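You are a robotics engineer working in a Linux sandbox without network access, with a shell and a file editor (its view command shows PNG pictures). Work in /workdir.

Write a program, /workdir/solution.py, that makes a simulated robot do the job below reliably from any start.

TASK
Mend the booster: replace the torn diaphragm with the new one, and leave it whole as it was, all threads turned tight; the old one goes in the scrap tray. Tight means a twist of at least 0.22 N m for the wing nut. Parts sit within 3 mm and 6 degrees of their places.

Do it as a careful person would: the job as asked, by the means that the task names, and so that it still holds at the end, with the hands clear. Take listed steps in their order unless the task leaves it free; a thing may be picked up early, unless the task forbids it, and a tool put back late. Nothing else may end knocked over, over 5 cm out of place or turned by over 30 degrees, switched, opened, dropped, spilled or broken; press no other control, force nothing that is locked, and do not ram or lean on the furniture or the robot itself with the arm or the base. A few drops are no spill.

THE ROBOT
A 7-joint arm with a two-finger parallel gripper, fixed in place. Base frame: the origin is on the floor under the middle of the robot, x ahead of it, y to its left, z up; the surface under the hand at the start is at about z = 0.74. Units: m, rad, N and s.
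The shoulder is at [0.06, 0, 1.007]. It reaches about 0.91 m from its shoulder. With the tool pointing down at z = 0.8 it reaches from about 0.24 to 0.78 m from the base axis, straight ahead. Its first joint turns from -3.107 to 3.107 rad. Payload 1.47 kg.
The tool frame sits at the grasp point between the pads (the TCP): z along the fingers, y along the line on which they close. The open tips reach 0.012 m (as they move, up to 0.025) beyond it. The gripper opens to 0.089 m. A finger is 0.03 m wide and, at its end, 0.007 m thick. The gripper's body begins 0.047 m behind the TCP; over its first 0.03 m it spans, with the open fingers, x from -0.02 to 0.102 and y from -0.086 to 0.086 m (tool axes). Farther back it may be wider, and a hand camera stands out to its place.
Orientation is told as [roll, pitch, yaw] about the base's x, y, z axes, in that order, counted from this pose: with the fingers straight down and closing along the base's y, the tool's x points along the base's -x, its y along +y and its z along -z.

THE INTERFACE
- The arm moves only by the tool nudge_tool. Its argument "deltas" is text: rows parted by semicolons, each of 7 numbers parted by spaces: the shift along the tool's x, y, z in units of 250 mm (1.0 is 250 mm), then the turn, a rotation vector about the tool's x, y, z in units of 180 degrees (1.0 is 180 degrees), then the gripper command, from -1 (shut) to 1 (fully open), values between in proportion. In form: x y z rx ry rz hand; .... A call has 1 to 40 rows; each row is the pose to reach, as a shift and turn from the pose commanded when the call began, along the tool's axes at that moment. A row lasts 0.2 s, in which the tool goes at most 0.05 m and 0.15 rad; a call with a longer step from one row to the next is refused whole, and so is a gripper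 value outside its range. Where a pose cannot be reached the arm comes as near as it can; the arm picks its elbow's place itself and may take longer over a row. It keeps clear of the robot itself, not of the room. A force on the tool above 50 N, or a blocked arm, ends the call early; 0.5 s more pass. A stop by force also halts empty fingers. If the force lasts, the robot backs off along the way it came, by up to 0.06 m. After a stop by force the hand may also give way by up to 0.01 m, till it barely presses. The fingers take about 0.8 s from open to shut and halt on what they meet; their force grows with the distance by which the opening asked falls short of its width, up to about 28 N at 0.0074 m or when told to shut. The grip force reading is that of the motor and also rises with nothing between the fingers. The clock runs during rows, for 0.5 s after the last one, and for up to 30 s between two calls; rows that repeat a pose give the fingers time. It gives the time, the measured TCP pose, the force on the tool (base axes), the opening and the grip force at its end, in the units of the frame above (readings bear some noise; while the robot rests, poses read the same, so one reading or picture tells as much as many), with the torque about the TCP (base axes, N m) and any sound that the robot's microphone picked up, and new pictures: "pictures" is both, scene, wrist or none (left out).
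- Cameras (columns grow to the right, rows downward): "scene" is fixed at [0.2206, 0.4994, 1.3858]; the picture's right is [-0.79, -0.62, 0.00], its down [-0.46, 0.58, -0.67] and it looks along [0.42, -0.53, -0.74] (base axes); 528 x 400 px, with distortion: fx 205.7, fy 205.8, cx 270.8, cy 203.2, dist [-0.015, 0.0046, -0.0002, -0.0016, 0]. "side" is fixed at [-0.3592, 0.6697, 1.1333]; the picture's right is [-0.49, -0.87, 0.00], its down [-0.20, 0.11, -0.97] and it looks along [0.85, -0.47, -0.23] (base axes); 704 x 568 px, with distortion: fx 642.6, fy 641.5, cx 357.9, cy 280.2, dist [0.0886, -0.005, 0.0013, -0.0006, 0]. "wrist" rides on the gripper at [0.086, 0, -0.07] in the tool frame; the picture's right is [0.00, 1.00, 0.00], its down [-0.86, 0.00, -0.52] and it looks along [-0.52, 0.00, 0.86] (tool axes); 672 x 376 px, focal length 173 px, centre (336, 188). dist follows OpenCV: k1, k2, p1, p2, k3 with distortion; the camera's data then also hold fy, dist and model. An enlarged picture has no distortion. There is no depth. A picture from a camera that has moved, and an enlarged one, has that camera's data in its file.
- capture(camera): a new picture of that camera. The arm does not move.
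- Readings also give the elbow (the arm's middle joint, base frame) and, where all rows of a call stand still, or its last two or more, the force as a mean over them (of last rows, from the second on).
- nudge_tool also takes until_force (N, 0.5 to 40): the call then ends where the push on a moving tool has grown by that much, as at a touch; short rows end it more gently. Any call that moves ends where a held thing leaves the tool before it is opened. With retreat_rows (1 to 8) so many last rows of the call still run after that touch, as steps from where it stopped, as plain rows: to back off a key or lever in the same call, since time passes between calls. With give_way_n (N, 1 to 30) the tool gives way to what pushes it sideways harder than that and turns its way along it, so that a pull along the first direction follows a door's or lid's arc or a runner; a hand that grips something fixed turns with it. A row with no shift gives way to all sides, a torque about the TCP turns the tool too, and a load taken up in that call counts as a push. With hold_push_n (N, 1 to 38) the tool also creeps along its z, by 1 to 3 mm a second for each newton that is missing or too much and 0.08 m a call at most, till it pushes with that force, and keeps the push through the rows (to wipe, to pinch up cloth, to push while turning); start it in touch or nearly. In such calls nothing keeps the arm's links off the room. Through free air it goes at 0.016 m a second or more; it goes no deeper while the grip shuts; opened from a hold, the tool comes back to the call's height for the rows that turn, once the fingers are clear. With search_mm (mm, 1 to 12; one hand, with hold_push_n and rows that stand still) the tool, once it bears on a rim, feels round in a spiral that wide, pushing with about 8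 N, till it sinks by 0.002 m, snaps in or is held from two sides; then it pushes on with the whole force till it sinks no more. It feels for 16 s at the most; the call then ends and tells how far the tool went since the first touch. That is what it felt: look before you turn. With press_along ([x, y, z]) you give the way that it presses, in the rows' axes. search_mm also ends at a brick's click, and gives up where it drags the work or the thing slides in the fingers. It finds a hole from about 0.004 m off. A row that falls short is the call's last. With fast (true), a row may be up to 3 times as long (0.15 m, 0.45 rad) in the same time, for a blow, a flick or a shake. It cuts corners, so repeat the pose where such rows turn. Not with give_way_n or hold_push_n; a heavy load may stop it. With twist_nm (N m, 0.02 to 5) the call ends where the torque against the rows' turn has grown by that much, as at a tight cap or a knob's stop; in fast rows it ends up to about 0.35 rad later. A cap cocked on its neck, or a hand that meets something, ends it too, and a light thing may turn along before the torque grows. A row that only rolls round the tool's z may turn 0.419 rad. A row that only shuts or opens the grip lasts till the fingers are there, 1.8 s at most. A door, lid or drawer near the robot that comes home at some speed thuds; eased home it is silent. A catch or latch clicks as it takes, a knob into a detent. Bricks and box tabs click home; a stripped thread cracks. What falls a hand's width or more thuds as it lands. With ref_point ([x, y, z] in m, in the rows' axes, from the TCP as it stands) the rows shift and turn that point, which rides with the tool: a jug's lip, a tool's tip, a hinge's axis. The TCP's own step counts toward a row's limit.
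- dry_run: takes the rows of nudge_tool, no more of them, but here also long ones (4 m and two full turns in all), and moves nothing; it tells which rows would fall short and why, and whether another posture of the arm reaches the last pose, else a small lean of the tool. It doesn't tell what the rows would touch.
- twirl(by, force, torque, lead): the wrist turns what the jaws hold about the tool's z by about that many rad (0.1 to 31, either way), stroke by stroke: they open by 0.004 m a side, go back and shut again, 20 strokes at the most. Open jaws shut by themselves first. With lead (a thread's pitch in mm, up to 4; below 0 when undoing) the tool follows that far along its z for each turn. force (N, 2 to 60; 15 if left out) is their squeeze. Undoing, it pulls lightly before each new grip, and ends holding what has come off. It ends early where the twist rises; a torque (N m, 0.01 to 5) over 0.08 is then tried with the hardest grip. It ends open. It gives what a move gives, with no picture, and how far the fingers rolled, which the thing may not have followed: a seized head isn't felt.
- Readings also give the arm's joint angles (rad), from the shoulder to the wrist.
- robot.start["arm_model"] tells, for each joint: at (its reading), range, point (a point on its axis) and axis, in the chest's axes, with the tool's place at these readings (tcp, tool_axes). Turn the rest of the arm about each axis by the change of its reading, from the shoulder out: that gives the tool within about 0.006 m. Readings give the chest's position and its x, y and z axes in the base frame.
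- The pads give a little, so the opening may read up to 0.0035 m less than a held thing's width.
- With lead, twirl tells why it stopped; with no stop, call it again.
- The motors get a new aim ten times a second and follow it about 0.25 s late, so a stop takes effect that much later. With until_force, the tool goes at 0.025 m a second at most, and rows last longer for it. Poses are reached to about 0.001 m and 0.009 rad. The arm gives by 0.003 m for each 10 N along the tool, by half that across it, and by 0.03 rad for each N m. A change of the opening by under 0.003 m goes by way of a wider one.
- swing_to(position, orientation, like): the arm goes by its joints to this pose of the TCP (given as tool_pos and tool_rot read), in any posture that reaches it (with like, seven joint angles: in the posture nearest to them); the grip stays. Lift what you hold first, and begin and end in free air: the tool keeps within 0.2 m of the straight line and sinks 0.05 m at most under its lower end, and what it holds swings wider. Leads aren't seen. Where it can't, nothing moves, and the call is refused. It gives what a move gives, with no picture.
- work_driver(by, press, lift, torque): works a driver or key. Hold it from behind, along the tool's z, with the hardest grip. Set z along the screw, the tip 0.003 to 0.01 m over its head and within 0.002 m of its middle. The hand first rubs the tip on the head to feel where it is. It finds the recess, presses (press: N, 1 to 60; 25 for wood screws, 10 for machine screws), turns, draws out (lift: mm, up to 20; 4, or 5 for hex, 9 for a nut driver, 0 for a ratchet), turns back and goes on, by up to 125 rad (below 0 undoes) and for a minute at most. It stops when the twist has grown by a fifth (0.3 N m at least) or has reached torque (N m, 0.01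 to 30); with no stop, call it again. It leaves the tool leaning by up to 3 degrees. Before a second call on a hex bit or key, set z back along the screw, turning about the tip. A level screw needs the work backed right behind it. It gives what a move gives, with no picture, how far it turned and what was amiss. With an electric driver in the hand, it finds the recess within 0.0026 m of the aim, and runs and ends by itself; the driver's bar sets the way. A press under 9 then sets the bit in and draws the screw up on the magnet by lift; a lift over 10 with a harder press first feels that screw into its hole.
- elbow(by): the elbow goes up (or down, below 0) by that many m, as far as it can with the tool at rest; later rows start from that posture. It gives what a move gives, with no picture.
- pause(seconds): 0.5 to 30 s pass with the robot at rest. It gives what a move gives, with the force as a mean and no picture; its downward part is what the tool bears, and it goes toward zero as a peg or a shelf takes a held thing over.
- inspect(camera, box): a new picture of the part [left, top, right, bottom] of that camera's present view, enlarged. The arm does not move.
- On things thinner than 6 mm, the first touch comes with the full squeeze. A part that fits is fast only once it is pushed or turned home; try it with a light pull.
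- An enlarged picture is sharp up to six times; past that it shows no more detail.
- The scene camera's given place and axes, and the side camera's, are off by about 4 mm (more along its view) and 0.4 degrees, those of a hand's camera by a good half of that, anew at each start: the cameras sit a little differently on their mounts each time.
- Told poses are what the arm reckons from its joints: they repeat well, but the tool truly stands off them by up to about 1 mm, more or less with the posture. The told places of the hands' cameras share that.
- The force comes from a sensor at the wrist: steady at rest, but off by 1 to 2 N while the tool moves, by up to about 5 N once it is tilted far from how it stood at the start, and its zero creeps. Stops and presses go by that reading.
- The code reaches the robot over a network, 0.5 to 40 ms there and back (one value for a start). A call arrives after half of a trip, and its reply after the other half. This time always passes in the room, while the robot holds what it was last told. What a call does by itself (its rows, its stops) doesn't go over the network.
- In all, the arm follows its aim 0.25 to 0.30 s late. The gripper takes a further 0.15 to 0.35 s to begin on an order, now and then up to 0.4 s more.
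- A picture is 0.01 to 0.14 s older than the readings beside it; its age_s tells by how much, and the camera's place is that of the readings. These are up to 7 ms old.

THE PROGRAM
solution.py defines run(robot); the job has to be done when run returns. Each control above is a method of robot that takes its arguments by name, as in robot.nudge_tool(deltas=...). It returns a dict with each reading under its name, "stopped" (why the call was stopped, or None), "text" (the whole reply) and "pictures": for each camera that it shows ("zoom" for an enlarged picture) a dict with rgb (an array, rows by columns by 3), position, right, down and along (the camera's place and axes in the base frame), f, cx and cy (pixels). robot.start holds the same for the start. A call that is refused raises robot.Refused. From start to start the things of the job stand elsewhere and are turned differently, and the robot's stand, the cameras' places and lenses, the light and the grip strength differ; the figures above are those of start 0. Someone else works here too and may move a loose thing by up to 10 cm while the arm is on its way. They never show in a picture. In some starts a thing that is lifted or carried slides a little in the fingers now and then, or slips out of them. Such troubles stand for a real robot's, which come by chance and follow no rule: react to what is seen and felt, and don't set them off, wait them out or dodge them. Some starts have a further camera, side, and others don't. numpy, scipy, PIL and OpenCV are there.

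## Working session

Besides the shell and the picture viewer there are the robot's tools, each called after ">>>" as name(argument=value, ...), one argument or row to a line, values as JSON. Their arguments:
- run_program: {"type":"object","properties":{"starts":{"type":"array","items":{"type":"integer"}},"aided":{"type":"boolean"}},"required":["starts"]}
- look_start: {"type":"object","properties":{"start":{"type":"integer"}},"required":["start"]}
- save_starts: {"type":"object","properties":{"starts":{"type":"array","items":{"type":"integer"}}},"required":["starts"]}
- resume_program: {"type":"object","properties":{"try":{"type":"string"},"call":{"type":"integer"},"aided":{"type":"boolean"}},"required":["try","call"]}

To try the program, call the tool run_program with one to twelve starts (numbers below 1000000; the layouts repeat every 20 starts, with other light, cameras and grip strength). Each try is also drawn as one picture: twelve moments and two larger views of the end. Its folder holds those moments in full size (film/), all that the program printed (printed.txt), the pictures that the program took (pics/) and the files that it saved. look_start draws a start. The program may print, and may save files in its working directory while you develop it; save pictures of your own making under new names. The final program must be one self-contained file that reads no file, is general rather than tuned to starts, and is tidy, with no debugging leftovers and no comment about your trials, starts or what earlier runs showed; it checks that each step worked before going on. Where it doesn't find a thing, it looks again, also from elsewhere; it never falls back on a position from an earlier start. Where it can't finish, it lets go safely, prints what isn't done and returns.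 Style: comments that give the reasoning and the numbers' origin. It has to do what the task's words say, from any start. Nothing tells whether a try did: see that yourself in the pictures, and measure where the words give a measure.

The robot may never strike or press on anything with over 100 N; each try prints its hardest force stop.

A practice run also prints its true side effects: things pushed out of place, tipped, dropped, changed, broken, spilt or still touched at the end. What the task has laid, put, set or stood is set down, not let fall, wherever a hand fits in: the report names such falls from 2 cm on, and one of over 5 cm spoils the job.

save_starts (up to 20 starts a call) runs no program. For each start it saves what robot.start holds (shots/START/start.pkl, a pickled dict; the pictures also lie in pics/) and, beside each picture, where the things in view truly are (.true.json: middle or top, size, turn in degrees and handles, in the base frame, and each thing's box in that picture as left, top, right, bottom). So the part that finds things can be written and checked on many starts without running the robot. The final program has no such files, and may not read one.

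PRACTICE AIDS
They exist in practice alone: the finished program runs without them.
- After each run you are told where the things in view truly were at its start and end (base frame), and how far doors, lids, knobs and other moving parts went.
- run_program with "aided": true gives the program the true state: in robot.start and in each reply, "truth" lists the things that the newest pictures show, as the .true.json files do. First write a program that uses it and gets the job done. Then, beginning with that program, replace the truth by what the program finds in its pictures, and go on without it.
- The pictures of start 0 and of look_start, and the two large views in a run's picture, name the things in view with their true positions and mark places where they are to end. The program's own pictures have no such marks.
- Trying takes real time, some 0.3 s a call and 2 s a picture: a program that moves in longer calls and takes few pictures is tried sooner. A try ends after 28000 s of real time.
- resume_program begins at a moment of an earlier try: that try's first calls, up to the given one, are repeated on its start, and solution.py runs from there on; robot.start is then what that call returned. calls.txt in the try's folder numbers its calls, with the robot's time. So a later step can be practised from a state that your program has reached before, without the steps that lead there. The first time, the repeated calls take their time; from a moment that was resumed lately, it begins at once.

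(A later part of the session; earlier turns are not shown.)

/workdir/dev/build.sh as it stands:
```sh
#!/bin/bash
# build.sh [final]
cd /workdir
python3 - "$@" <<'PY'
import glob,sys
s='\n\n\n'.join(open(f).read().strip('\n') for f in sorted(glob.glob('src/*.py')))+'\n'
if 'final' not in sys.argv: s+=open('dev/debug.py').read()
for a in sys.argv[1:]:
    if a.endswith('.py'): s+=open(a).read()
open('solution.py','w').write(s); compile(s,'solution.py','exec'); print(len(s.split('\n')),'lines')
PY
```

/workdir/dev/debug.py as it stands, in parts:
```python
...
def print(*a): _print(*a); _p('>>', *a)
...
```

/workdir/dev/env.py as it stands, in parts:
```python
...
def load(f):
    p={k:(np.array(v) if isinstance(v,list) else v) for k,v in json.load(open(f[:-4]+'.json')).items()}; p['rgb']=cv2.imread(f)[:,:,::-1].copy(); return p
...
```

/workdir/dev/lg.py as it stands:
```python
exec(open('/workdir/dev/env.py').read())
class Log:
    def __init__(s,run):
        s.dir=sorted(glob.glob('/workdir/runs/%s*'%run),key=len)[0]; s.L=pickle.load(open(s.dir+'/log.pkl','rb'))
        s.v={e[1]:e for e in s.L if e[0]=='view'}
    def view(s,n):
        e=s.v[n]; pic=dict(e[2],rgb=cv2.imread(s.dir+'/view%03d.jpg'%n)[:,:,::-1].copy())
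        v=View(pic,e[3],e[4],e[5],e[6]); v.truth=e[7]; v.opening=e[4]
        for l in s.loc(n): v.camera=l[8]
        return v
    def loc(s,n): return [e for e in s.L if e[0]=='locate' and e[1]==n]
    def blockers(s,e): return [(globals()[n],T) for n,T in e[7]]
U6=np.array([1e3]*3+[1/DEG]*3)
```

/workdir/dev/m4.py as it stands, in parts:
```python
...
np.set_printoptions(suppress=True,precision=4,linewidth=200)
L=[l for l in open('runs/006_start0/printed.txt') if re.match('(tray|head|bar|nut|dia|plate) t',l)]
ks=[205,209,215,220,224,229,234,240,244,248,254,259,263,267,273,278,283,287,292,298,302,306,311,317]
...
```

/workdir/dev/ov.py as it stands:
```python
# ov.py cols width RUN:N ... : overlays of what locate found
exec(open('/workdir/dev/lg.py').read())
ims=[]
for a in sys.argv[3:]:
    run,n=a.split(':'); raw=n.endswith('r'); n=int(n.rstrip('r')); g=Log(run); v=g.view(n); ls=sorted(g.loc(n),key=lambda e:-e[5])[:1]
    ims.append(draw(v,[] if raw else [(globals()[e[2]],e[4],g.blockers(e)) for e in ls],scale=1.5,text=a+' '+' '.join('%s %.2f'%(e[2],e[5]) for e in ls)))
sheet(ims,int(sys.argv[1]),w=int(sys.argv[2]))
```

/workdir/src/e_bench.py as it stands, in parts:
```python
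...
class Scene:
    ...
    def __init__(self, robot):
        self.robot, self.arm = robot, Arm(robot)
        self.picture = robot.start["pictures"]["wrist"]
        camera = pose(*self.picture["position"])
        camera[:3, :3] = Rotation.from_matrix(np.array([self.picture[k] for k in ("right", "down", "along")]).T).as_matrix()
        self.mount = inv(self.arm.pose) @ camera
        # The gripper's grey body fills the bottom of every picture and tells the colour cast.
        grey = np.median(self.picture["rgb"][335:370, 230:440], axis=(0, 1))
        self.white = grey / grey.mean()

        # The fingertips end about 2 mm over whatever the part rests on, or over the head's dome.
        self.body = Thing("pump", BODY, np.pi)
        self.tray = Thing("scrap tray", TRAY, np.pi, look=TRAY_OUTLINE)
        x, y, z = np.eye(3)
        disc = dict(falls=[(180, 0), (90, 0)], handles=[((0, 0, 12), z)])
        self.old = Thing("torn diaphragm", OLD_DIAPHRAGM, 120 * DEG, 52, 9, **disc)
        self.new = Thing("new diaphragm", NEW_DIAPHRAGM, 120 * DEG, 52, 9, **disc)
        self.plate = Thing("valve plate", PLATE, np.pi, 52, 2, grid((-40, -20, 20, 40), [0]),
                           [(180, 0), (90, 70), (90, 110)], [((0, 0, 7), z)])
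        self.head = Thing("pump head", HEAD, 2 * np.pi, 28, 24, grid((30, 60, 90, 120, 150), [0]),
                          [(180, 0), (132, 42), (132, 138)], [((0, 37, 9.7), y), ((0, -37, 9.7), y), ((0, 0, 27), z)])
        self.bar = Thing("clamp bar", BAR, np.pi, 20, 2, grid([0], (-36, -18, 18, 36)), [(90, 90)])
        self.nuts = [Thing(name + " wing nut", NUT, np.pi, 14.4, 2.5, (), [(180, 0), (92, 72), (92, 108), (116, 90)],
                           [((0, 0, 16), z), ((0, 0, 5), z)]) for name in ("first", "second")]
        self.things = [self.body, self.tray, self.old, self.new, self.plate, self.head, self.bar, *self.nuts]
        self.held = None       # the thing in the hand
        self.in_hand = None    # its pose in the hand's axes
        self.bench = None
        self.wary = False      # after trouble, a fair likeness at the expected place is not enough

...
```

```bash
cd /workdir; cp -r src dev/src_v3; sed -n '/== step 13/,$p' runs/024_start57/log.txt | cut -c1-170 | sed 's/wing nut//'
```

```text
 787.4 c392 == step 13
 787.4 c392 tighten first 
 793.5 c395     locate v72 NUT (-35.6 -0.1 146.0 y40.3 t0.0) q0.81 moved [ 0.27 -0.35 -0.1   0.    0.   -1.88]
 797.9 c397   settle (-36.0 -0.0 199.5 y40.3 t0.0) ->  (-35.5 0.1 199.6 y40.3 t0.2) F[-0.4  0.1  0.1] Tz-0.04 w46.1 j7 -1.44 el -0.02
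 799.6 c398   glide 0.9133 -> True (-35.4 0.4 173.3 y40.3 t0.2) F[-0.3  0.2  0.2] Tz-0.04 w46.1 j7 -1.45 el -0.02
 802.7 c401   mean_twist  -> -0.0375 
 804.4 c402   shut_on first  ->  (-35.5 -0.0 173.5 y40.6 t0.2) F[-1.  -0.4  0.1] Tz-0.03 w14.8 j7 -1.45 el -0.02
 805.1 c403   turn_nut first  -0.2000 ->  (-35.4 -0.1 173.5 y29.4 t0.3) F[-0.6 -0.7  0.2] Tz0.05 w14.8 j7 -1.26 el -0.02
 806.3 c404   turn_nut first  -0.0800 ->  (-35.6 -0.1 173.5 y24.7 t0.3) F[-0.4 -0.1  0. ] Tz-0.01 w14.8 j7 -1.19 el -0.02
 807.4 c405   turn_nut first  -0.0800 ->  (-35.4 -0.1 173.5 y20.0 t0.3) F[-0.3 -0.2  0.1] Tz0.00 w14.8 j7 -1.10 el -0.02
 808.5 c406   turn_nut first  -0.0800 ->  (-35.8 -0.1 173.5 y15.3 t0.3) F[-0.   0.   0.2] Tz-0.06 w14.4 j7 -1.03 el -0.01
 809.7 c407   turn_nut first  -0.0800 ->  (-35.9 -0.2 173.5 y10.9 t0.2) F[-0.  -0.   0.1] Tz0.03 w14.4 j7 -0.95 el -0.01
 810.8 c408   turn_nut first  -0.0800 ->  (-35.9 -0.2 173.4 y6.4 t0.2) F[-0.4  0.3 -0. ] Tz0.03 w14.4 j7 -0.87 el -0.01
 811.9 c409   turn_nut first  -0.0800 ->  (-35.9 -0.2 173.4 y1.8 t0.2) F[-0.3  0.2 -0.1] Tz0.06 w14.4 j7 -0.80 el -0.01
 813.0 c410   turn_nut first  -0.0800 ->  (-35.9 -0.1 173.4 y-2.6 t0.1) F[-0.  -0.4  0.2] Tz0.02 w14.0 j7 -0.72 el -0.01
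 814.2 c411   turn_nut first  -0.0800 ->  (-35.9 -0.1 173.4 y-7.4 t0.1) F[-0.3 -0.2  0.3] Tz0.10 w14.4 j7 -0.64 el -0.01
 815.3 c412   turn_nut first  -0.0800 ->  (-35.9 -0.1 173.4 y-11.9 t0.1) F[-0.4  0.2  0.3] Tz0.13 w14.4 j7 -0.56 el -0.01
 816.4 c413   turn_nut first  -0.0800 ->  (-35.9 -0.1 173.4 y-16.2 t0.1) F[ 0.  -0.5  0.2] Tz0.06 w14.4 j7 -0.49 el -0.01
 817.6 c414   turn_nut first  -0.0800 ->  (-35.9 -0.1 173.4 y-20.7 t0.2) F[-0.1 -0.2  0.5] Tz0.17 w14.4 j7 -0.41 el -0.01
 818.7 c415   turn_nut first  -0.0800 ->  (-35.9 -0.1 173.4 y-25.6 t0.2) F[-0.4  0.   0.4] Tz0.18 w14.4 j7 -0.33 el -0.01
 819.8 c416   turn_nut first  -0.0800 ->  (-35.9 -0.0 173.4 y-30.1 t0.2) F[-0.2 -0.4  0.4] Tz0.26 w14.4 j7 -0.26 el -0.01
 822.9 c419   mean_twist  -> 0.16 
 824.0 c420   turn_nut first  -0.0400 ->  (-35.9 -0.1 173.4 y-32.4 t0.2) F[-0.4 -0.5  0.6] Tz0.23 w14.4 j7 -0.22 el -0.01
 825.1 c421   turn_nut first  -0.0400 ->  (-35.9 -0.1 173.4 y-34.5 t0.2) F[-0.2 -0.3  0.8] Tz0.23 w14.4 j7 -0.18 el -0.01
 826.2 c422   turn_nut first  -0.0400 ->  (-35.9 -0.1 173.4 y-36.6 t0.2) F[-0.3 -0.4  0.7] Tz0.23 w14.4 j7 -0.14 el -0.01
 827.4 c423   turn_nut first  -0.0400 ->  (-35.9 -0.0 173.4 y-38.9 t0.2) F[-0.4 -0.4  0.5] Tz0.40 w14.4 j7 -0.11 el -0.01
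 830.4 c426   mean_twist  -> 0.28500000000000003 
 831.5 c427   turn_nut first  -0.0400 ->  (-35.9 -0.0 173.4 y-41.3 t0.3) F[-0.  -0.1  0.8] Tz0.22 w14.4 j7 -0.07 el -0.00
 832.7 c428   turn_nut first  -0.0400 ->  (-35.9 -0.0 173.4 y-43.6 t0.3) F[ 0.  -0.2  0.6] Tz0.41 w14.8 j7 -0.03 el -0.00
 835.7 c431   mean_twist  -> 0.2625 
 836.8 c432   turn_nut first  -0.0400 ->  (-35.9 -0.0 173.4 y-45.9 t0.4) F[-0.  -0.2  0.5] Tz0.39 w14.4 j7 0.01 el -0.00
 839.9 c435   mean_twist  -> 0.2525 
 841.0 c436   turn_nut first  -0.0400 ->  (-35.8 -0.0 173.4 y-48.0 t0.2) F[ 0.3 -0.1  0.3] Tz0.40 w14.8 j7 0.04 el -0.00
 844.0 c439   mean_twist  -> 0.2625 
 845.1 c440   turn_nut first  -0.0400 ->  (-35.8 -0.0 173.4 y-50.2 t0.1) F[-0.  -0.4  0.5] Tz0.30 w14.8 j7 0.08 el -0.00
 848.2 c443   mean_twist  -> 0.275 
 849.3 c444   turn_nut first  -0.0400 ->  (-35.7 -0.1 173.4 y-52.3 t0.1) F[-0.1 -0.6  0.6] Tz0.37 w14.8 j7 0.12 el -0.00
 852.3 c447   mean_twist  -> 0.305 
 855.1 c449 == step 14
 855.1 c449 tighten second 
 858.3 c451     locate v73 NUT (36.3 0.1 146.1 y37.9 t0.0) q0.77 moved [ 0.34 -0.12 -0.02  0.    0.    0.39]
 862.8 c453   settle (36.0 0.0 199.5 y37.9 t0.0) ->  (35.7 0.1 199.5 y38.1 t0.1) F[-0.4 -0.2  0.2] Tz-0.03 w46.1 j7 -1.55 el -0.01
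 864.5 c454   glide 0.9134 -> True (35.9 -0.3 173.9 y38.1 t0.2) F[-0.5 -0.3  0. ] Tz-0.03 w46.1 j7 -1.55 el -0.01
 867.5 c457   mean_twist  -> -0.03 
 869.5 c458   shut_on second  ->  (36.1 -0.5 174.1 y38.1 t0.2) F[-1.1 -0.9  0.2] Tz-0.03 w14.8 j7 -1.55 el -0.01
 870.2 c459   turn_nut second  -0.2000 ->  (36.8 0.0 174.2 y26.9 t0.2) F[-2.2 -2.6  1.1] Tz-0.01 w14.8 j7 -1.35 el -0.01
 871.3 c460   turn_nut second  -0.0800 ->  (36.6 0.0 174.2 y22.2 t0.3) F[-2.9 -2.1  0.6] Tz-0.04 w14.4 j7 -1.28 el -0.01
 872.5 c461   turn_nut second  -0.0800 ->  (36.4 -0.1 174.2 y17.9 t0.4) F[-2.4 -2.   0.4] Tz0.08 w14.4 j7 -1.20 el -0.01
 873.6 c462   turn_nut second  -0.0800 ->  (36.5 -0.1 174.2 y13.5 t0.3) F[-2.9 -2.6  0.6] Tz0.20 w14.4 j7 -1.13 el -0.01
 874.7 c463   turn_nut second  -0.0400 ->  (36.5 -0.1 174.2 y11.3 t0.3) F[-2.9 -2.8  0.6] Tz0.23 w14.4 j7 -1.09 el -0.01
 875.8 c464   turn_nut second  -0.0400 ->  (36.5 -0.1 174.2 y8.8 t0.3) F[-3.  -3.   0.6] Tz0.23 w14.4 j7 -1.05 el -0.01
 877.0 c465   turn_nut second  -0.0400 ->  (36.5 -0.1 174.2 y6.7 t0.4) F[-2.8 -2.8  0.6] Tz0.09 w14.4 j7 -1.01 el -0.01
 878.1 c466   turn_nut second  -0.0800 ->  (36.5 -0.1 174.1 y1.9 t0.3) F[-3.  -2.3  0.4] Tz0.12 w14.4 j7 -0.93 el -0.01
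 879.2 c467   turn_nut second  -0.0800 ->  (36.4 -0.1 174.1 y-2.7 t0.3) F[-3.3 -2.5  0.4] Tz0.13 w14.4 j7 -0.85 el -0.01
 880.4 c468   turn_nut second  -0.0800 ->  (36.4 -0.1 174.1 y-7.1 t0.4) F[-3.2 -2.5  0.6] Tz0.20 w14.4 j7 -0.77 el -0.01
 881.5 c469   turn_nut second  -0.0400 ->  (36.4 -0.1 174.1 y-9.5 t0.3) F[-3.1 -2.8  0.4] Tz0.18 w14.4 j7 -0.73 el -0.01
 882.6 c470   turn_nut second  -0.0800 ->  (36.4 -0.2 174.1 y-14.0 t0.3) F[-3.  -2.9  0.8] Tz0.26 w14.4 j7 -0.65 el -0.00
 885.6 c473   mean_twist  -> 0.15000000000000002 
 886.8 c474   turn_nut second  -0.0400 ->  (36.3 -0.1 174.1 y-16.1 t0.4) F[-4.  -2.8  0.6] Tz0.33 w14.4 j7 -0.61 el -0.00
 889.8 c477   mean_twist  -> 0.2375 
 890.9 c478   turn_nut second  -0.0400 ->  (36.4 -0.2 173.9 y-18.4 t0.4) F[-4.  -2.6  0.6] Tz0.25 w14.4 j7 -0.57 el -0.00
 892.1 c479   turn_nut second  -0.0400 ->  (36.4 -0.3 173.9 y-20.7 t0.4) F[-3.1 -1.6  0.5] Tz0.27 w14.8 j7 -0.53 el -0.00
 895.1 c482   mean_twist  -> 0.23500000000000001 
 896.2 c483   turn_nut second  -0.0400 ->  (36.3 -0.3 173.9 y-23.1 t0.4) F[-1.6 -0.7  0.3] Tz0.31 w14.4 j7 -0.49 el -0.00
 899.3 c486   mean_twist  -> 0.22249999999999998 
 900.4 c487   turn_nut second  -0.0400 ->  (36.4 -0.3 173.9 y-25.2 t0.3) F[-0.4 -0.2  0.5] Tz0.37 w14.4 j7 -0.46 el -0.00
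 903.4 c490   mean_twist  -> 0.2925 
 904.5 c491   turn_nut second  -0.0400 ->  (36.4 -0.2 173.9 y-27.4 t0.4) F[-3.1 -2.2  1. ] Tz0.32 w14.8 j7 -0.42 el -0.00
 907.6 c494   mean_twist  -> 0.2025 
 908.7 c495   turn_nut second  -0.0400 ->  (36.4 -0.3 173.9 y-29.8 t0.2) F[-1.5 -0.9  0.3] Tz0.32 w14.8 j7 -0.38 el -0.00
 911.7 c498   mean_twist  -> 0.3275 
 914.4 c500 == step 15
 914.4 c500 tighten first 
 917.6 c502     locate v74 NUT (-36.0 -0.2 146.6 y-33.6 t0.0) q0.81 moved [-0.14 -0.45  0.64  0.    0.   20.11]
 922.9 c505   settle (-36.0 -0.0 200.1 y-33.6 t0.0) ->  (-35.9 -0.0 199.6 y-33.7 t0.3) F[-0.5 -0.3  0.2] Tz-0.03 w45.7 j7 -0.22 el -0.00
 924.6 c506   glide 0.9139 -> True (-36.0 0.1 174.2 y-33.7 t0.3) F[-0.5  0.2 -0.2] Tz-0.03 w45.7 j7 -0.21 el -0.00
 927.7 c509   mean_twist  -> -0.03 
 929.6 c510   shut_on first  ->  (-35.9 -0.1 174.0 y-33.6 t0.2) F[-0.7  0.   0.2] Tz0.02 w14.8 j7 -0.21 el -0.00
 930.3 c511   turn_nut first  -0.2000 ->  (-35.9 -0.1 174.0 y-45.0 t0.2) F[-1.2 -0.2  0.1] Tz0.00 w14.8 j7 -0.01 el -0.00
 931.5 c512   turn_nut first  -0.0800 ->  (-35.8 -0.1 174.0 y-49.7 t0.2) F[-0.8 -0.1  0.2] Tz-0.06 w14.4 j7 0.06 el -0.00
 932.6 c513   turn_nut first  -0.0800 ->  (-35.8 -0.2 174.0 y-53.3 t0.3) F[-0.3 -0.8  0.6] Tz0.43 w14.8 j7 0.12 el -0.00
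 935.6 c516   mean_twist  -> 0.3225 
 938.3 c518 == step 16
 938.3 c518 stand_clear 
 941.5 c519 >> The booster is mended.
 941.5 c519 >> cpu 52
```

```bash
cd /workdir; for d in runs/01[458]_* runs/02[24]_*; do grep -H "Could not" $d/printed.txt | head -3 | sed 's/runs.//; s/printed.txt//'; done | cut -c1-150; grep -l "pick_up_fallen" runs/*/log.txt
```

```text
014_start11/:Could not put on the valve plate: the valve plate has been moved
014_start13/:Could not take off the pump head: there is no free place for the pump head
014_start13/:Could not take off the pump head: there is no free place for the pump head
014_start13/:Could not take off the pump head: there is no free place for the pump head
014_start14/:Could not put on the valve plate: the valve plate has been moved
014_start2/:Could not put the torn diaphragm in the tray: the part slipped out of the fingers
014_start2/:Could not put on the new diaphragm: the new diaphragm did not go in
014_start2/:Could not put on the new diaphragm: the new diaphragm did not go in
014_start4/:Could not take off the second wing nut: the second wing nut is caught
014_start5/:Could not put on the valve plate: the valve plate has been moved
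014_start5/:Could not put on the valve plate: the valve plate did not go in
014_start5/:Could not put on the valve plate: the part slipped out of the fingers
014_start6/:Could not put on the clamp bar: the clamp bar has been moved
014_start7/:Could not take off the first wing nut: the first wing nut is caught
014_start8/:Could not put on the new diaphragm: the new diaphragm has been moved
014_start9/:Could not put on the new diaphragm: the new diaphragm has been moved
014_start9/:Could not put on the clamp bar: the clamp bar has been moved
014_start9/:Could not screw on the first wing nut: the first wing nut has been moved
015_start18/:Could not put on the new diaphragm: the new diaphragm is no longer where it was
015_start19/:Could not take off the pump head: the part slipped out of the fingers
015_start21/:Could not put on the new diaphragm: the part slipped out of the fingers
015_start21/:Could not put on the new diaphragm: the new diaphragm is nowhere to be seen
015_start21/:Could not put on the new diaphragm: the new diaphragm is nowhere to be seen
015_start5/:Could not put on the new diaphragm: the part slipped out of the fingers
015_start5/:Could not put on the new diaphragm: the hand has no room to take the new diaphragm
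015_start5/:Could not put on the new diaphragm: the hand has no room to take the new diaphragm
015_start9/:Could not put on the new diaphragm: the new diaphragm is no longer where it was
018_start25/:Could not put the torn diaphragm in the tray: the fingers missed the torn diaphragm
018_start25/:Could not put the torn diaphragm in the tray: the fingers missed the torn diaphragm
018_start25/:Could not put the torn diaphragm in the tray: the fingers missed the torn diaphragm
018_start27/:Could not take off the first wing nut: there is no free place for the first wing nut
018_start27/:Could not take off the first wing nut: there is no free place for the first wing nut
018_start27/:Could not take off the first wing nut: there is no free place for the first wing nut
018_start29/:Could not screw on the second wing nut: the second wing nut is no longer where it was
018_start30/:Could not take off the pump head: the part slipped out of the fingers
018_start30/:Could not put on the valve plate: the valve plate is no longer where it was
018_start30/:Could not put on the pump head: the part slipped out of the fingers
018_start32/:Could not put on the valve plate: the valve plate is no longer where it was
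018_start35/:Could not put on the valve plate: the valve plate is no longer where it was
022_start25/:Could not put on the valve plate: the valve plate is no longer where it was
022_start27/:Could not screw on the first wing nut: the first wing nut is no longer where it was
022_start27/:Could not screw on the first wing nut: the hand met something on its way
022_start27/:Could not screw on the first wing nut: the hand met something on its way
022_start37/:Could not put on the clamp bar: the part slipped out of the fingers
022_start42/:Could not put on the valve plate: the valve plate is no longer where it was
022_start43/:Could not take off the pump head: the part slipped out of the fingers
022_start44/:Could not take off the clamp bar: the part slipped out of the fingers
024_start46/:Could not screw on the second wing nut: the second wing nut is no longer where it was
024_start49/:Could not put on the valve plate: the valve plate is no longer where it was
024_start50/:Could not put on the clamp bar: the part slipped out of the fingers
024_start53/:Could not screw on the first wing nut: the first wing nut is no longer where it was
024_start54/:Could not put on the pump head: the pump head is no longer where it was
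024_start56/:Could not screw on the second wing nut: the second wing nut is no longer where it was
runs/016_start21/log.txt
runs/017_start21/log.txt
```

```bash
cd /workdir; grep -n -B12 -A28 "slipped" runs/024_start50/log.txt | cut -c1-220
```

```text
230- 541.4 c273     touch_down 0.8928 -> True (-0.7 0.7 153.2 y179.6 t0.6) F[-0.6  0.   0.2] Tz0.00 w27.9 j7 1.33 el 0.05
231- 547.2 c278     locate v54 HEAD (-0.7 0.2 103.7 y-0.2 t0.2) q0.79 moved [-0.15 -0.11  0.04  0.08 -0.07 -0.06]
232- 547.2 c278 == step 10
233- 547.2 c278 put_on clamp bar
234- 547.2 c278   find clamp bar
235- 553.9 c281       locate v55 BAR (-159.7 -20.2 0.0 y180.0 t0.0) q0.65 moved [-0.08  0.01  0.    0.    0.   -0.08]
236- 553.9 c281   pick_up clamp bar
237- 553.9 c281     best_grasp clamp bar ->  [  0.     0.    26.98   0.     0.   180.  ] w40 True
238- 558.3 c284     settle (-159.7 -20.2 43.0 y-0.0 t0.0) ->  (-159.9 -20.2 42.1 y-0.1 t0.2) F[-0.6  0.5 -0.5] Tz0.00 w40.1 j7 -1.35 el -0.01
239- 558.3 c285       locate v56 BAR (-159.7 -19.9 0.0 y-180.0 t0.0) q0.76 moved [-0.   -0.34  0.    0.    0.    0.04]
240- 559.8 c286     glide 0.7663 -> True (-160.2 -19.5 26.7 y-0.1 t0.2) F[-0.5  0.5  0.2] Tz0.01 w40.1 j7 -1.35 el -0.01
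241- 561.5 c287     shut_on clamp bar ->  (-160.3 -19.4 26.8 y-0.1 t0.2) F[-0.7  0.2  0.2] Tz0.00 w19.9 j7 -1.35 el -0.01
242: 562.5 c288 >> Could not put on the clamp bar: the part slipped out of the fingers
243- 562.5 c288 let_go 
244- 565.4 c290 put_on clamp bar
245- 565.4 c290   find clamp bar
246- 568.2 c293       locate v57 BAR (-159.4 -18.4 0.0 y-177.8 t0.0) q0.65 moved [-0.06 -1.83  0.    0.    0.    2.19]
247- 568.2 c293   pick_up clamp bar
248- 568.2 c293     best_grasp clamp bar ->  [  0.     0.    26.98   0.     0.   180.  ] w40 True
249- 572.7 c296     settle (-159.4 -18.4 43.0 y2.2 t0.0) ->  (-159.8 -17.9 42.9 y2.2 t0.3) F[-0.3  0.5  0. ] Tz0.00 w39.5 j7 -1.39 el -0.01
250- 572.7 c297       locate v58 BAR (-159.1 -17.9 0.0 y-177.9 t0.0) q0.80 moved [-0.36 -0.5   0.    0.    0.   -0.05]
251- 574.2 c298     glide 0.7663 -> True (-160.5 -18.2 27.1 y2.2 t0.2) F[-0.2  0.3  0.1] Tz0.01 w39.5 j7 -1.39 el -0.02
252- 575.9 c299     shut_on clamp bar ->  (-160.4 -18.3 27.0 y2.2 t0.2) F[-0.3  0.4 -0.2] Tz0.01 w19.9 j7 -1.39 el -0.02
253- 576.9 c300     glide 0.7763 -> True (-160.4 -18.0 37.7 y2.2 t0.2) F[-0.6  0.6 -0.9] Tz0.01 w19.9 j7 -1.39 el -0.01
254- 576.9 c300   insert clamp bar 158.8000 136.0000
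255- 584.5 c304         locate v59 BAR (0.3 0.1 183.0 y0.4 t0.1) q0.90 moved [-0.69  0.03  0.5   0.01  0.15  0.38]
256- 584.5 c304     check_hold  ->  [   0.66    0.04  -26.46   -0.06    0.19 -179.65] truth [0.541, 0.4, 0.927] y-45.0 t0
257- 586.1 c305     settle (0.7 -0.0 193.3 y179.7 t0.1) ->  (0.1 -0.2 192.8 y179.6 t0.3) F[-0.3  0.5 -0.7] Tz0.00 w19.9 j7 1.34 el 0.04
258- 586.1 c306         locate v60 BAR (-0.6 -0.1 166.2 y-0.1 t0.1) q0.90 moved [ 0.1   0.01 -0.11  0.   -0.12 -0.05]
259- 586.1 c306     check_hold  ->  [   0.78    0.05  -26.57    0.12    0.19 -179.71] truth [0.54, 0.4, 0.911] y-45.0 t0
260- 589.1 c307     touch_down 0.9247 -> False (-0.1 0.2 180.2 y179.6 t0.3) F[-0.4  0.5 -0.8] Tz0.00 w19.9 j7 1.33 el 0.04
261- 589.1 c308         locate v61 BAR (-0.8 0.3 153.6 y-0.2 t0.1) q0.89 moved [ 0.05  0.03 -0.04  0.   -0.01 -0.01]
262- 589.1 c308     check_hold  ->  [   0.83    0.07  -26.61    0.14    0.19 -179.72] truth [0.54, 0.4, 0.898] y-45.0 t0
263- 592.6 c309     touch_down 0.9019 -> True (0.2 0.6 163.0 y179.6 t0.3) F[-0.6  0.2  0.2] Tz0.02 w19.9 j7 1.33 el 0.04
264- 598.2 c314     locate v62 BAR (-0.5 0.6 136.2 y-0.2 t0.3) q0.85 moved [ 0.06 -0.06 -0.18 -0.4  -0.1  -0.03]
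265- 598.2 c314 == step 11
266- 598.2 c314 screw_on first wing nut
267- 598.2 c314   find first wing nut
268- 604.7 c317       locate v63 NUT (-60.3 -100.0 0.0 y-1.0 t0.0) q0.74 moved [0.12 0.08 0.   0.   0.   0.03]
269- 604.7 c317   pick_up first wing nut
270- 604.7 c317     best_grasp first wing nut ->  [ 0.    0.   27.46  0.    0.    0.  ] w34 True
```

```bash
cd /workdir; for f in $(grep -l "slipped" runs/01[458]_*/log.txt runs/02[24]_*/log.txt 2>/dev/null); do echo "=== $f"; grep -B3 -A5 "slipped" $f | grep -v "^--" | cut -c1-230 | grep -v "let_go\|best_grasp\| find \| put_on \| take_off " | head -14; done
```

```text
=== runs/015_start19/log.txt
 331.6 c148           locate v25 HEAD (-199.4 40.3 67.4 y179.9 t0.4) q0.81 moved [ 0.17  0.16 -0.16  0.   -0.33  0.02]
 331.6 c148       check_hold  ->  [  0.61   0.16 -48.33  -0.33   0.18 179.91] truth [0.393, 0.533, 0.823] y135.0 t0
 335.0 c150           !! ['stopped in row 4: the held thing left the tool; the commanded pose is now the measured one']
 335.0 c150 >> Could not take off the pump head: the part slipped out of the fingers
 337.7 c153   pick_up pump head
 340.9 c156         locate v27 HEAD (-199.8 43.2 0.0 y176.3 t0.0) q0.77 moved [-0.3  -3.2   0.    0.    0.   -3.52]
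=== runs/015_start21/log.txt
 449.9 c218     glide 0.7822 -> True (120.7 -67.2 42.1 y166.9 t0.1) F[-0.6  0.  -1.2] Tz0.00 w51.5 j7 1.53
 449.9 c218   insert new diaphragm 78.5000 72.0000
 451.8 c219       !! ['stopped in row 5: the held thing left the tool; the commanded pose is now the measured one']
 451.8 c219 >> Could not put on the new diaphragm: the part slipped out of the fingers
 454.4 c221   pick_up new diaphragm
 457.6 c223         locate v40 NEW_DIAPHRAGM (120.3 -67.0 0.0 y45.6 t0.0) q0.03 moved [ 0.    0.03  0.    0.    0.   -0.78]
=== runs/015_start5/log.txt
 435.7 c212     glide 0.7810 -> True (-23.9 -134.6 41.4 y-177.1 t0.2) F[ 0.  -0.2  0.1] Tz0.00 w52.1 j7 1.53
 435.7 c212   insert new diaphragm 78.5000 72.0000
 440.1 c214       !! ['heard: thud', 'stopped in row 12: the held thing left the tool; the commanded pose is now the measured one']
 440.1 c214 >> Could not put on the new diaphragm: the part slipped out of the fingers
 442.7 c216   pick_up new diaphragm
 445.8 c219         locate v40 NEW_DIAPHRAGM (-1.8 -9.1 0.0 y-3.0 t0.0) q0.26 moved [ 4.1  10.55  0.    0.    0.   -3.6 ]
=== runs/018_start30/log.txt
 332.2 c147     glide 0.8925 -> True (0.4 0.0 151.9 y179.7 t0.2) F[-0.5 -0.3 -0.2] Tz-0.01 w48.3 j7 1.15
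 334.0 c148     shut_on pump head ->  (0.5 0.1 152.0 y179.7 t0.2) F[-0.6 -0.3  0. ] Tz-0.01 w27.9 j7 1.15
 336.4 c149         !! ['stopped in row 10: the held thing left the tool; the commanded pose is now the measured one']
 336.4 c149 >> Could not take off the pump head: the part slipped out of the fingers
 342.2 c155       locate v26 HEAD (-0.4 0.3 104.0 y-0.4 t0.0) q0.80 moved [-0.35  0.3   0.    0.    0.   -0.39]
 342.2 c155   pick_up pump head
 560.0 c288       locate v59 HEAD (-140.2 -140.0 0.0 y-179.9 t0.0) q0.78 moved [0.32 0.11 0.   0.   0.   0.05]
 561.6 c289     glide 0.7885 -> True (-140.1 -140.1 48.1 y-0.2 t0.3) F[-0.3 -0.3 -0.4] Tz-0.01 w48.9 j7 -1.55
 563.6 c290     shut_on pump head ->  (-140.5 -140.1 48.4 y0.0 t0.4) F[-0.2 -0.1  0.3] Tz-0.01 w27.9 j7 -1.55
 564.5 c291 >> Could not put on the pump head: the part slipped out of the fingers
 570.4 c296       locate v60 HEAD (-139.2 -140.2 0.0 y179.9 t0.0) q0.81 moved [-0.34  0.14  0.    0.    0.   -0.19]
 570.4 c296   pick_up pump head
 620.8 c329     shut_on clamp bar ->  (-160.7 -19.5 26.0 y0.0 t0.1) F[-0.2 -0.3 -0.1] Tz-0.01 w20.1 j7 -1.50
 621.8 c330     glide 0.7767 -> True (-161.0 -19.8 37.2 y0.0 t0.2) F[-0.3  0.  -0.4] Tz-0.01 w20.1 j7 -1.50
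=== runs/022_start37/log.txt
 518.8 c277     glide 0.7766 -> True (-161.0 -0.7 36.6 y-0.0 t0.2) F[ 0.2  0.1 -1. ] Tz0.00 w19.9 j7 -0.50 el -0.04
 518.8 c277   insert clamp bar 158.8000 136.0000
 520.6 c278       !! ['stopped in row 5: the held thing left the tool; the commanded pose is now the measured one']
 520.6 c278 >> Could not put on the clamp bar: the part slipped out of the fingers
 526.1 c283       locate v57 BAR (-154.1 0.8 0.0 y-19.0 t0.0) q0.84 moved [  5.32   1.67   0.     0.     0.   -19.72]
 526.1 c283   pick_up clamp bar
=== runs/022_start43/log.txt
 326.8 c148       locate v24 HEAD (-0.1 -0.1 104.0 y0.1 t0.0) q0.79 moved [-0.1  -0.2   0.    0.    0.    0.01]
 328.5 c149     glide 0.8924 -> True (-0.7 0.7 153.4 y-179.7 t0.1) F[ 0.4 -0.2  0.1] Tz-0.01 w47.9 j7 1.39 el -0.01
 330.2 c150     shut_on pump head ->  (-0.3 0.6 153.4 y-179.7 t0.2) F[ 0.5 -0.2 -0. ] Tz-0.01 w28.1 j7 1.40 el -0.01
 333.3 c151 >> Could not take off the pump head: the part slipped out of the fingers
 339.0 c157       locate v26 HEAD (-0.6 0.1 104.0 y-0.3 t0.0) q0.76 moved [-0.63  0.07  0.    0.    0.   -0.26]
 339.0 c157   pick_up pump head
=== runs/022_start44/log.txt
 296.5 c123     glide 0.9029 -> True (-0.5 0.4 162.5 y180.0 t0.3) F[ 0.1 -0.9 -0.5] Tz0.00 w40.0 j7 1.30 el 0.03
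 298.2 c124     shut_on clamp bar ->  (-0.5 0.4 162.5 y180.0 t0.2) F[ 0.  -0.9 -0.2] Tz0.00 w20.0 j7 1.30 el 0.03
 300.3 c125         !! ['stopped in row 7: the held thing left the tool; the commanded pose is now the measured one']
 300.3 c125 >> Could not take off the clamp bar: the part slipped out of the fingers
 306.3 c131       locate v21 BAR (-0.0 0.3 136.0 y0.5 t0.0) q0.84 moved [-0.04  0.27  0.    0.    0.    0.52]
 306.3 c131   pick_up clamp bar
=== runs/024_start50/log.txt
 558.3 c285       locate v56 BAR (-159.7 -19.9 0.0 y-180.0 t0.0) q0.76 moved [-0.   -0.34  0.    0.    0.    0.04]
 559.8 c286     glide 0.7663 -> True (-160.2 -19.5 26.7 y-0.1 t0.2) F[-0.5  0.5  0.2] Tz0.01 w40.1 j7 -1.35 el -0.01
 561.5 c287     shut_on clamp bar ->  (-160.3 -19.4 26.8 y-0.1 t0.2) F[-0.7  0.2  0.2] Tz0.00 w19.9 j7 -1.35 el -0.01
 562.5 c288 >> Could not put on the clamp bar: the part slipped out of the fingers
 568.2 c293       locate v57 BAR (-159.4 -18.4 0.0 y-177.8 t0.0) q0.65 moved [-0.06 -1.83  0.    0.    0.    2.19]
 568.2 c293   pick_up clamp bar
```

```bash
cd /workdir; cat dev/mid.py; grep -n "step 7\|step 6" runs/015_start5/log.txt; sed -n '/c212/,/c235/p' runs/015_start5/log.txt | cut -c1-200; tail -5 runs/015_start5/printed.txt
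```

```text
# resume just after the new diaphragm has slipped; stop after that step
_ji4 = Job.__init__
def _ji5(self, robot):
    _ji4(self, robot); a = self.arm; a.note(robot.r.start); a.aim = a.pose; a.grip = 0; a.load = None
    self.held = self.new; self.in_hand = pose(z=-0.031)
Job.__init__ = _ji5
_steps3 = Job.steps
def _st3(self):
    n, f = _steps3(self)[0]; once = []
    def g():
        if not once: once.append(1); raise Trouble('slipped')
        f()
    return [(n, g)]
Job.steps = _st3
141: 386.6 c181 == step 6
161: 423.5 c203 == step 7
 435.7 c212     glide 0.7810 -> True (-23.9 -134.6 41.4 y-177.1 t0.2) F[ 0.  -0.2  0.1] Tz0.00 w52.1 j7 1.53
 435.7 c212   insert new diaphragm 78.5000 72.0000
 440.1 c214       !! ['heard: thud', 'stopped in row 12: the held thing left the tool; the commanded pose is now the measured one']
 440.1 c214 >> Could not put on the new diaphragm: the part slipped out of the fingers
 440.1 c214 let_go 
 442.7 c216 put_on new diaphragm
 442.7 c216   pick_up new diaphragm
 442.7 c216     find new diaphragm
 445.8 c219         locate v40 NEW_DIAPHRAGM (-1.8 -9.1 0.0 y-3.0 t0.0) q0.26 moved [ 4.1  10.55  0.    0.    0.   -3.6 ]
 445.8 c219         locate v40 NEW_DIAPHRAGM (6.8 -2.7 -1.9 y35.6 t10.5) q0.55 moved [ 12.74  16.86  -1.91   1.19 -10.62  34.91]
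 453.8 c221         locate v41 NEW_DIAPHRAGM (6.7 -0.3 79.2 y-16.9 t0.3) q0.36 moved [  6.66  -0.33  -0.81  -0.23   0.17 -16.86]
 453.8 c222         locate v42 NEW_DIAPHRAGM (5.6 3.0 86.2 y-19.7 t32.7) q0.43 moved [  5.55   3.03 -13.8   13.23  30.11 -19.21]
 453.8 c223         locate v43 NEW_DIAPHRAGM (12.9 1.9 113.3 y80.2 t22.1) q0.26 moved [12.86  1.87 -6.66  6.61 23.1  79.18]
 473.7 c225         locate v44 NEW_DIAPHRAGM (14.2 3.1 135.4 y43.3 t13.0) q0.22 moved [14.18  3.12 -4.63 11.07  7.42 43.1 ]
 481.1 c227         locate v45 NEW_DIAPHRAGM (-9.2 -0.3 171.4 y43.7 t25.4) q0.12 moved [ -9.22  -0.3   11.41 -20.68  15.84  43.01]
 498.0 c233         locate v48 NEW_DIAPHRAGM (-123.4 -136.4 0.0 y44.8 t0.0) q0.18 moved [ -7.43  -1.78   0.     0.     0.   -11.73]
 498.0 c233         locate v48 NEW_DIAPHRAGM (-120.7 -129.4 0.3 y56.0 t1.6) q0.12 moved [-0.17 -0.17  0.32 -1.57  0.14 -0.52]
 521.0 c241         locate v51 NEW_DIAPHRAGM (-124.0 -136.9 0.0 y34.2 t0.0) q0.17 moved [-8.21  4.36  0.    0.    0.    5.17]
 521.0 c241         locate v51 NEW_DIAPHRAGM (-132.5 -131.9 -0.8 y42.6 t23.3) q0.36 moved [-13.26  12.88  -0.78  -6.45 -22.43  13.31]
 530.2 c243         locate v52 NEW_DIAPHRAGM (83.0 -131.8 0.0 y85.8 t0.0) q0.62 moved [-3.08  2.75  0.    0.    0.   -4.2 ]
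 537.0 c246         locate v53 NEW_DIAPHRAGM (85.0 -131.0 0.0 y90.2 t0.0) q0.18 moved [ 0.94 -1.85  0.    0.    0.    4.37]
 537.0 c246         locate v53 NEW_DIAPHRAGM (83.0 -131.5 -5.7 y81.9 t1.7) q0.33 moved [ 0.31  0.09 -5.67  1.61  0.4  -3.92]
 563.0 c255         locate v56 NEW_DIAPHRAGM (-145.0 -138.4 0.0 y69.3 t0.0) q0.27 moved [  1.86 -10.73   0.     0.     0.   -18.56]
 563.0 c255         locate v56 NEW_DIAPHRAGM (-141.3 -140.0 -4.3 y50.5 t5.2) q0.53 moved [  0.37 -14.53  -4.32   4.75   2.33 -37.32]
 563.0 c255 >> Could not put on the new diaphragm: the hand has no room to take the new diaphragm
 563.0 c255 let_go 
 571.2 c256 put_on new diaphragm
 571.2 c256   pick_up new diaphragm
 571.2 c256     find new diaphragm
 577.2 c259         locate v57 NEW_DIAPHRAGM (6.6 -2.4 -1.9 y38.4 t10.5) q0.65 moved [ 0.09  0.34  0.   -0.    0.    2.8 ]
 577.2 c259 >> Could not put on the new diaphragm: the hand has no room to take the new diaphragm
 577.2 c259 let_go 
 579.4 c260 put_on new diaphragm
 579.4 c260   pick_up new diaphragm
 579.4 c260     find new diaphragm
 580.4 c262         locate v58 NEW_DIAPHRAGM (6.3 -2.6 -2.0 y32.0 t10.5) q0.70 moved [-0.36  0.04 -0.    0.    0.   -6.35]
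 580.4 c262 >> Could not put on the new diaphragm: the hand has no room to take the new diaphragm
 580.4 c262 let_go 
 582.4 c263 put_on new diaphragm
 582.4 c263   pick_up new diaphragm
 582.4 c263     find new diaphragm
 583.4 c265         locate v59 NEW_DIAPHRAGM (6.3 -2.5 -2.0 y32.8 t10.5) q0.65 moved [0.01 0.04 0.   0.   0.   0.75]
 583.4 c265 >> Could not put on the new diaphragm: the hand has no room to take the new diaphragm
 583.4 c265 let_go 
 585.4 c266 >> Not done: put on the new diaphragm; put on the valve plate; put on the pump head; put on the clamp bar; screw on the first wing nut; screw on the second wing nut; tighten the first wing
 585.4 c266 >> cpu 97
Could not put on the new diaphragm: the hand has no room to take the new diaphragm
Could not put on the new diaphragm: the hand has no room to take the new diaphragm
Could not put on the new diaphragm: the hand has no room to take the new diaphragm
Not done: put on the new diaphragm; put on the valve plate; put on the pump head; put on the clamp bar; screw on the first wing nut; screw on the second wing nut; tighten the first wing nut; tighten the second wing nut; tighten the first wing nut; stand clear
cpu 97
```

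```bash
cd /workdir; python3 dev/ov.py 2 672 015_start5:40r 015_start5:41r 015_start5:58r 015_start5:46r; python3 - <<'EOF'
import pickle
R=pickle.load(open('/workdir/runs/015_start5/state07.pkl','rb'))
print(R['bench'].keys(), R['arm'].keys())
EOF
```

```text
dict_keys(['bare', 'taken', 'looks', 'oddness']) dict_keys(['pose', 'force', 'twist', 'opening', 'wrist', 'aim', 'grip', 'load', 'shoulder', 'length', 'wrist_up', 'wrist_back'])
```

View /workdir/v/a.png

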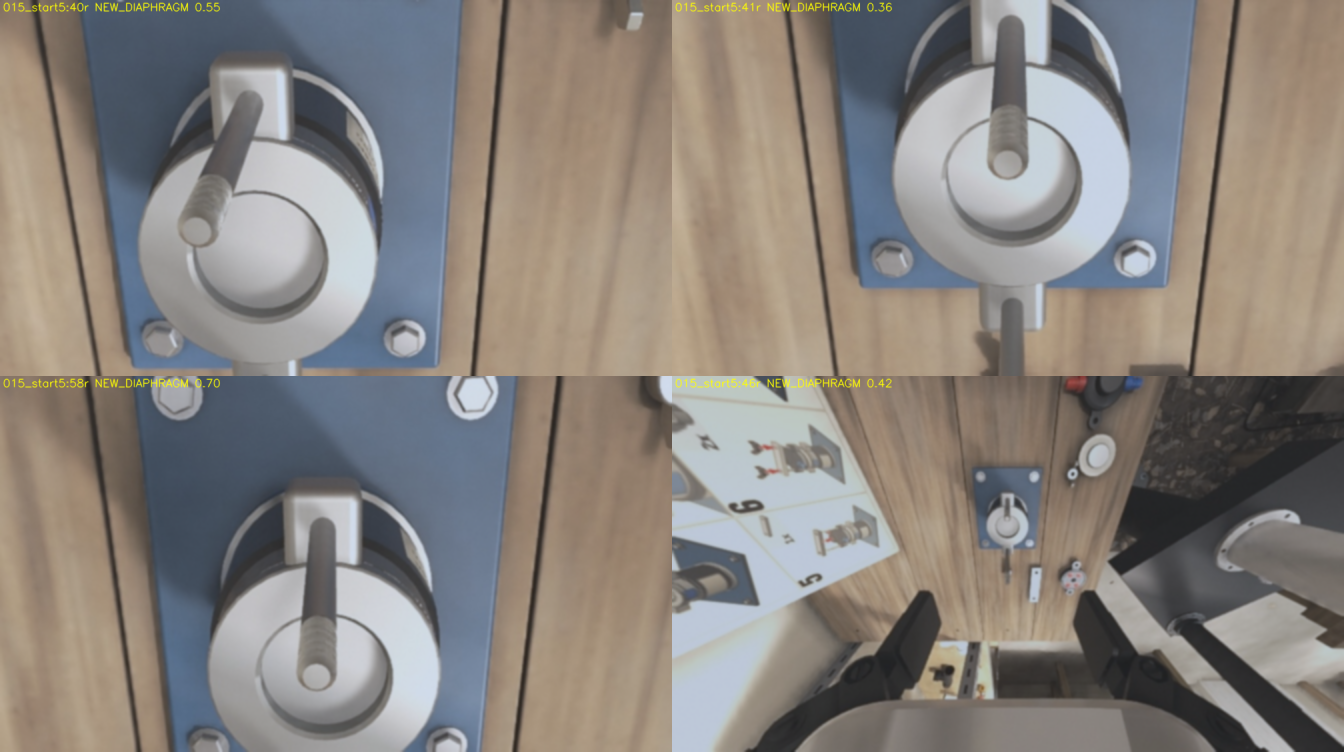

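```bash
cd /workdir; python3 dev/resume.py 015_start5 7 dev/mid.py
```

```text
1856 lines
resume 015_start5 call 203
```

>>> resume_program(
  try="015_start5",
  call=214,
  aided=true,
)

```text
start 5: the program ran to its end; ended at 630 s after 72 calls; force stops 0; side effects: none; picture: runs/025_start5/film.png
truly, at the start (base frame, m): diaphragm middle [0.323, 0.216, 0.749], turned -42.0 degrees; valve plate middle [0.435, 0.294, 0.837], turned -45.0 degrees; pump head middle [0.435, 0.294, 0.86], turned -45.0 degrees; clamp bar middle [0.435, 0.294, 0.881], turned -45.0 degrees; wing nut middle [0.409, 0.319, 0.897], turned -45.0 degrees; wing nut middle [0.46, 0.268, 0.897], turned -45.0 degrees; torn diaphragm middle [0.435, 0.294, 0.821], turned -45.0 degrees; scrap top [0.612, 0.131, 0.744], turned -45.0 degrees; red plug middle [0.684, -0.125, 0.746], turned 45.0 degrees; scrap tray middle [0.612, 0.131, 0.752], turned -45.0 degrees
truly, at the end (base frame, m): diaphragm middle [0.435, 0.293, 0.821], turned 75.0 degrees; valve plate middle [0.237, 0.293, 0.747], turned 135.0 degrees; pump head middle [0.464, 0.095, 0.756], turned -45.0 degrees; clamp bar middle [0.28, 0.363, 0.745], turned 135.0 degrees; wing nut middle [0.408, 0.181, 0.751], turned -63.0 degrees; wing nut middle [0.349, 0.379, 0.751], turned 134.0 degrees; torn diaphragm middle [0.611, 0.134, 0.753], turned 0.0 degrees; scrap top [0.612, 0.131, 0.744], turned -45.0 degrees; scrap tray middle [0.612, 0.131, 0.752], turned -45.0 degrees; leaflet middle [0.757, 0.439, 0.873], turned -39.0 degrees
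Could not put on the new diaphragm: slipped
The booster is mended.
cpu 91
```

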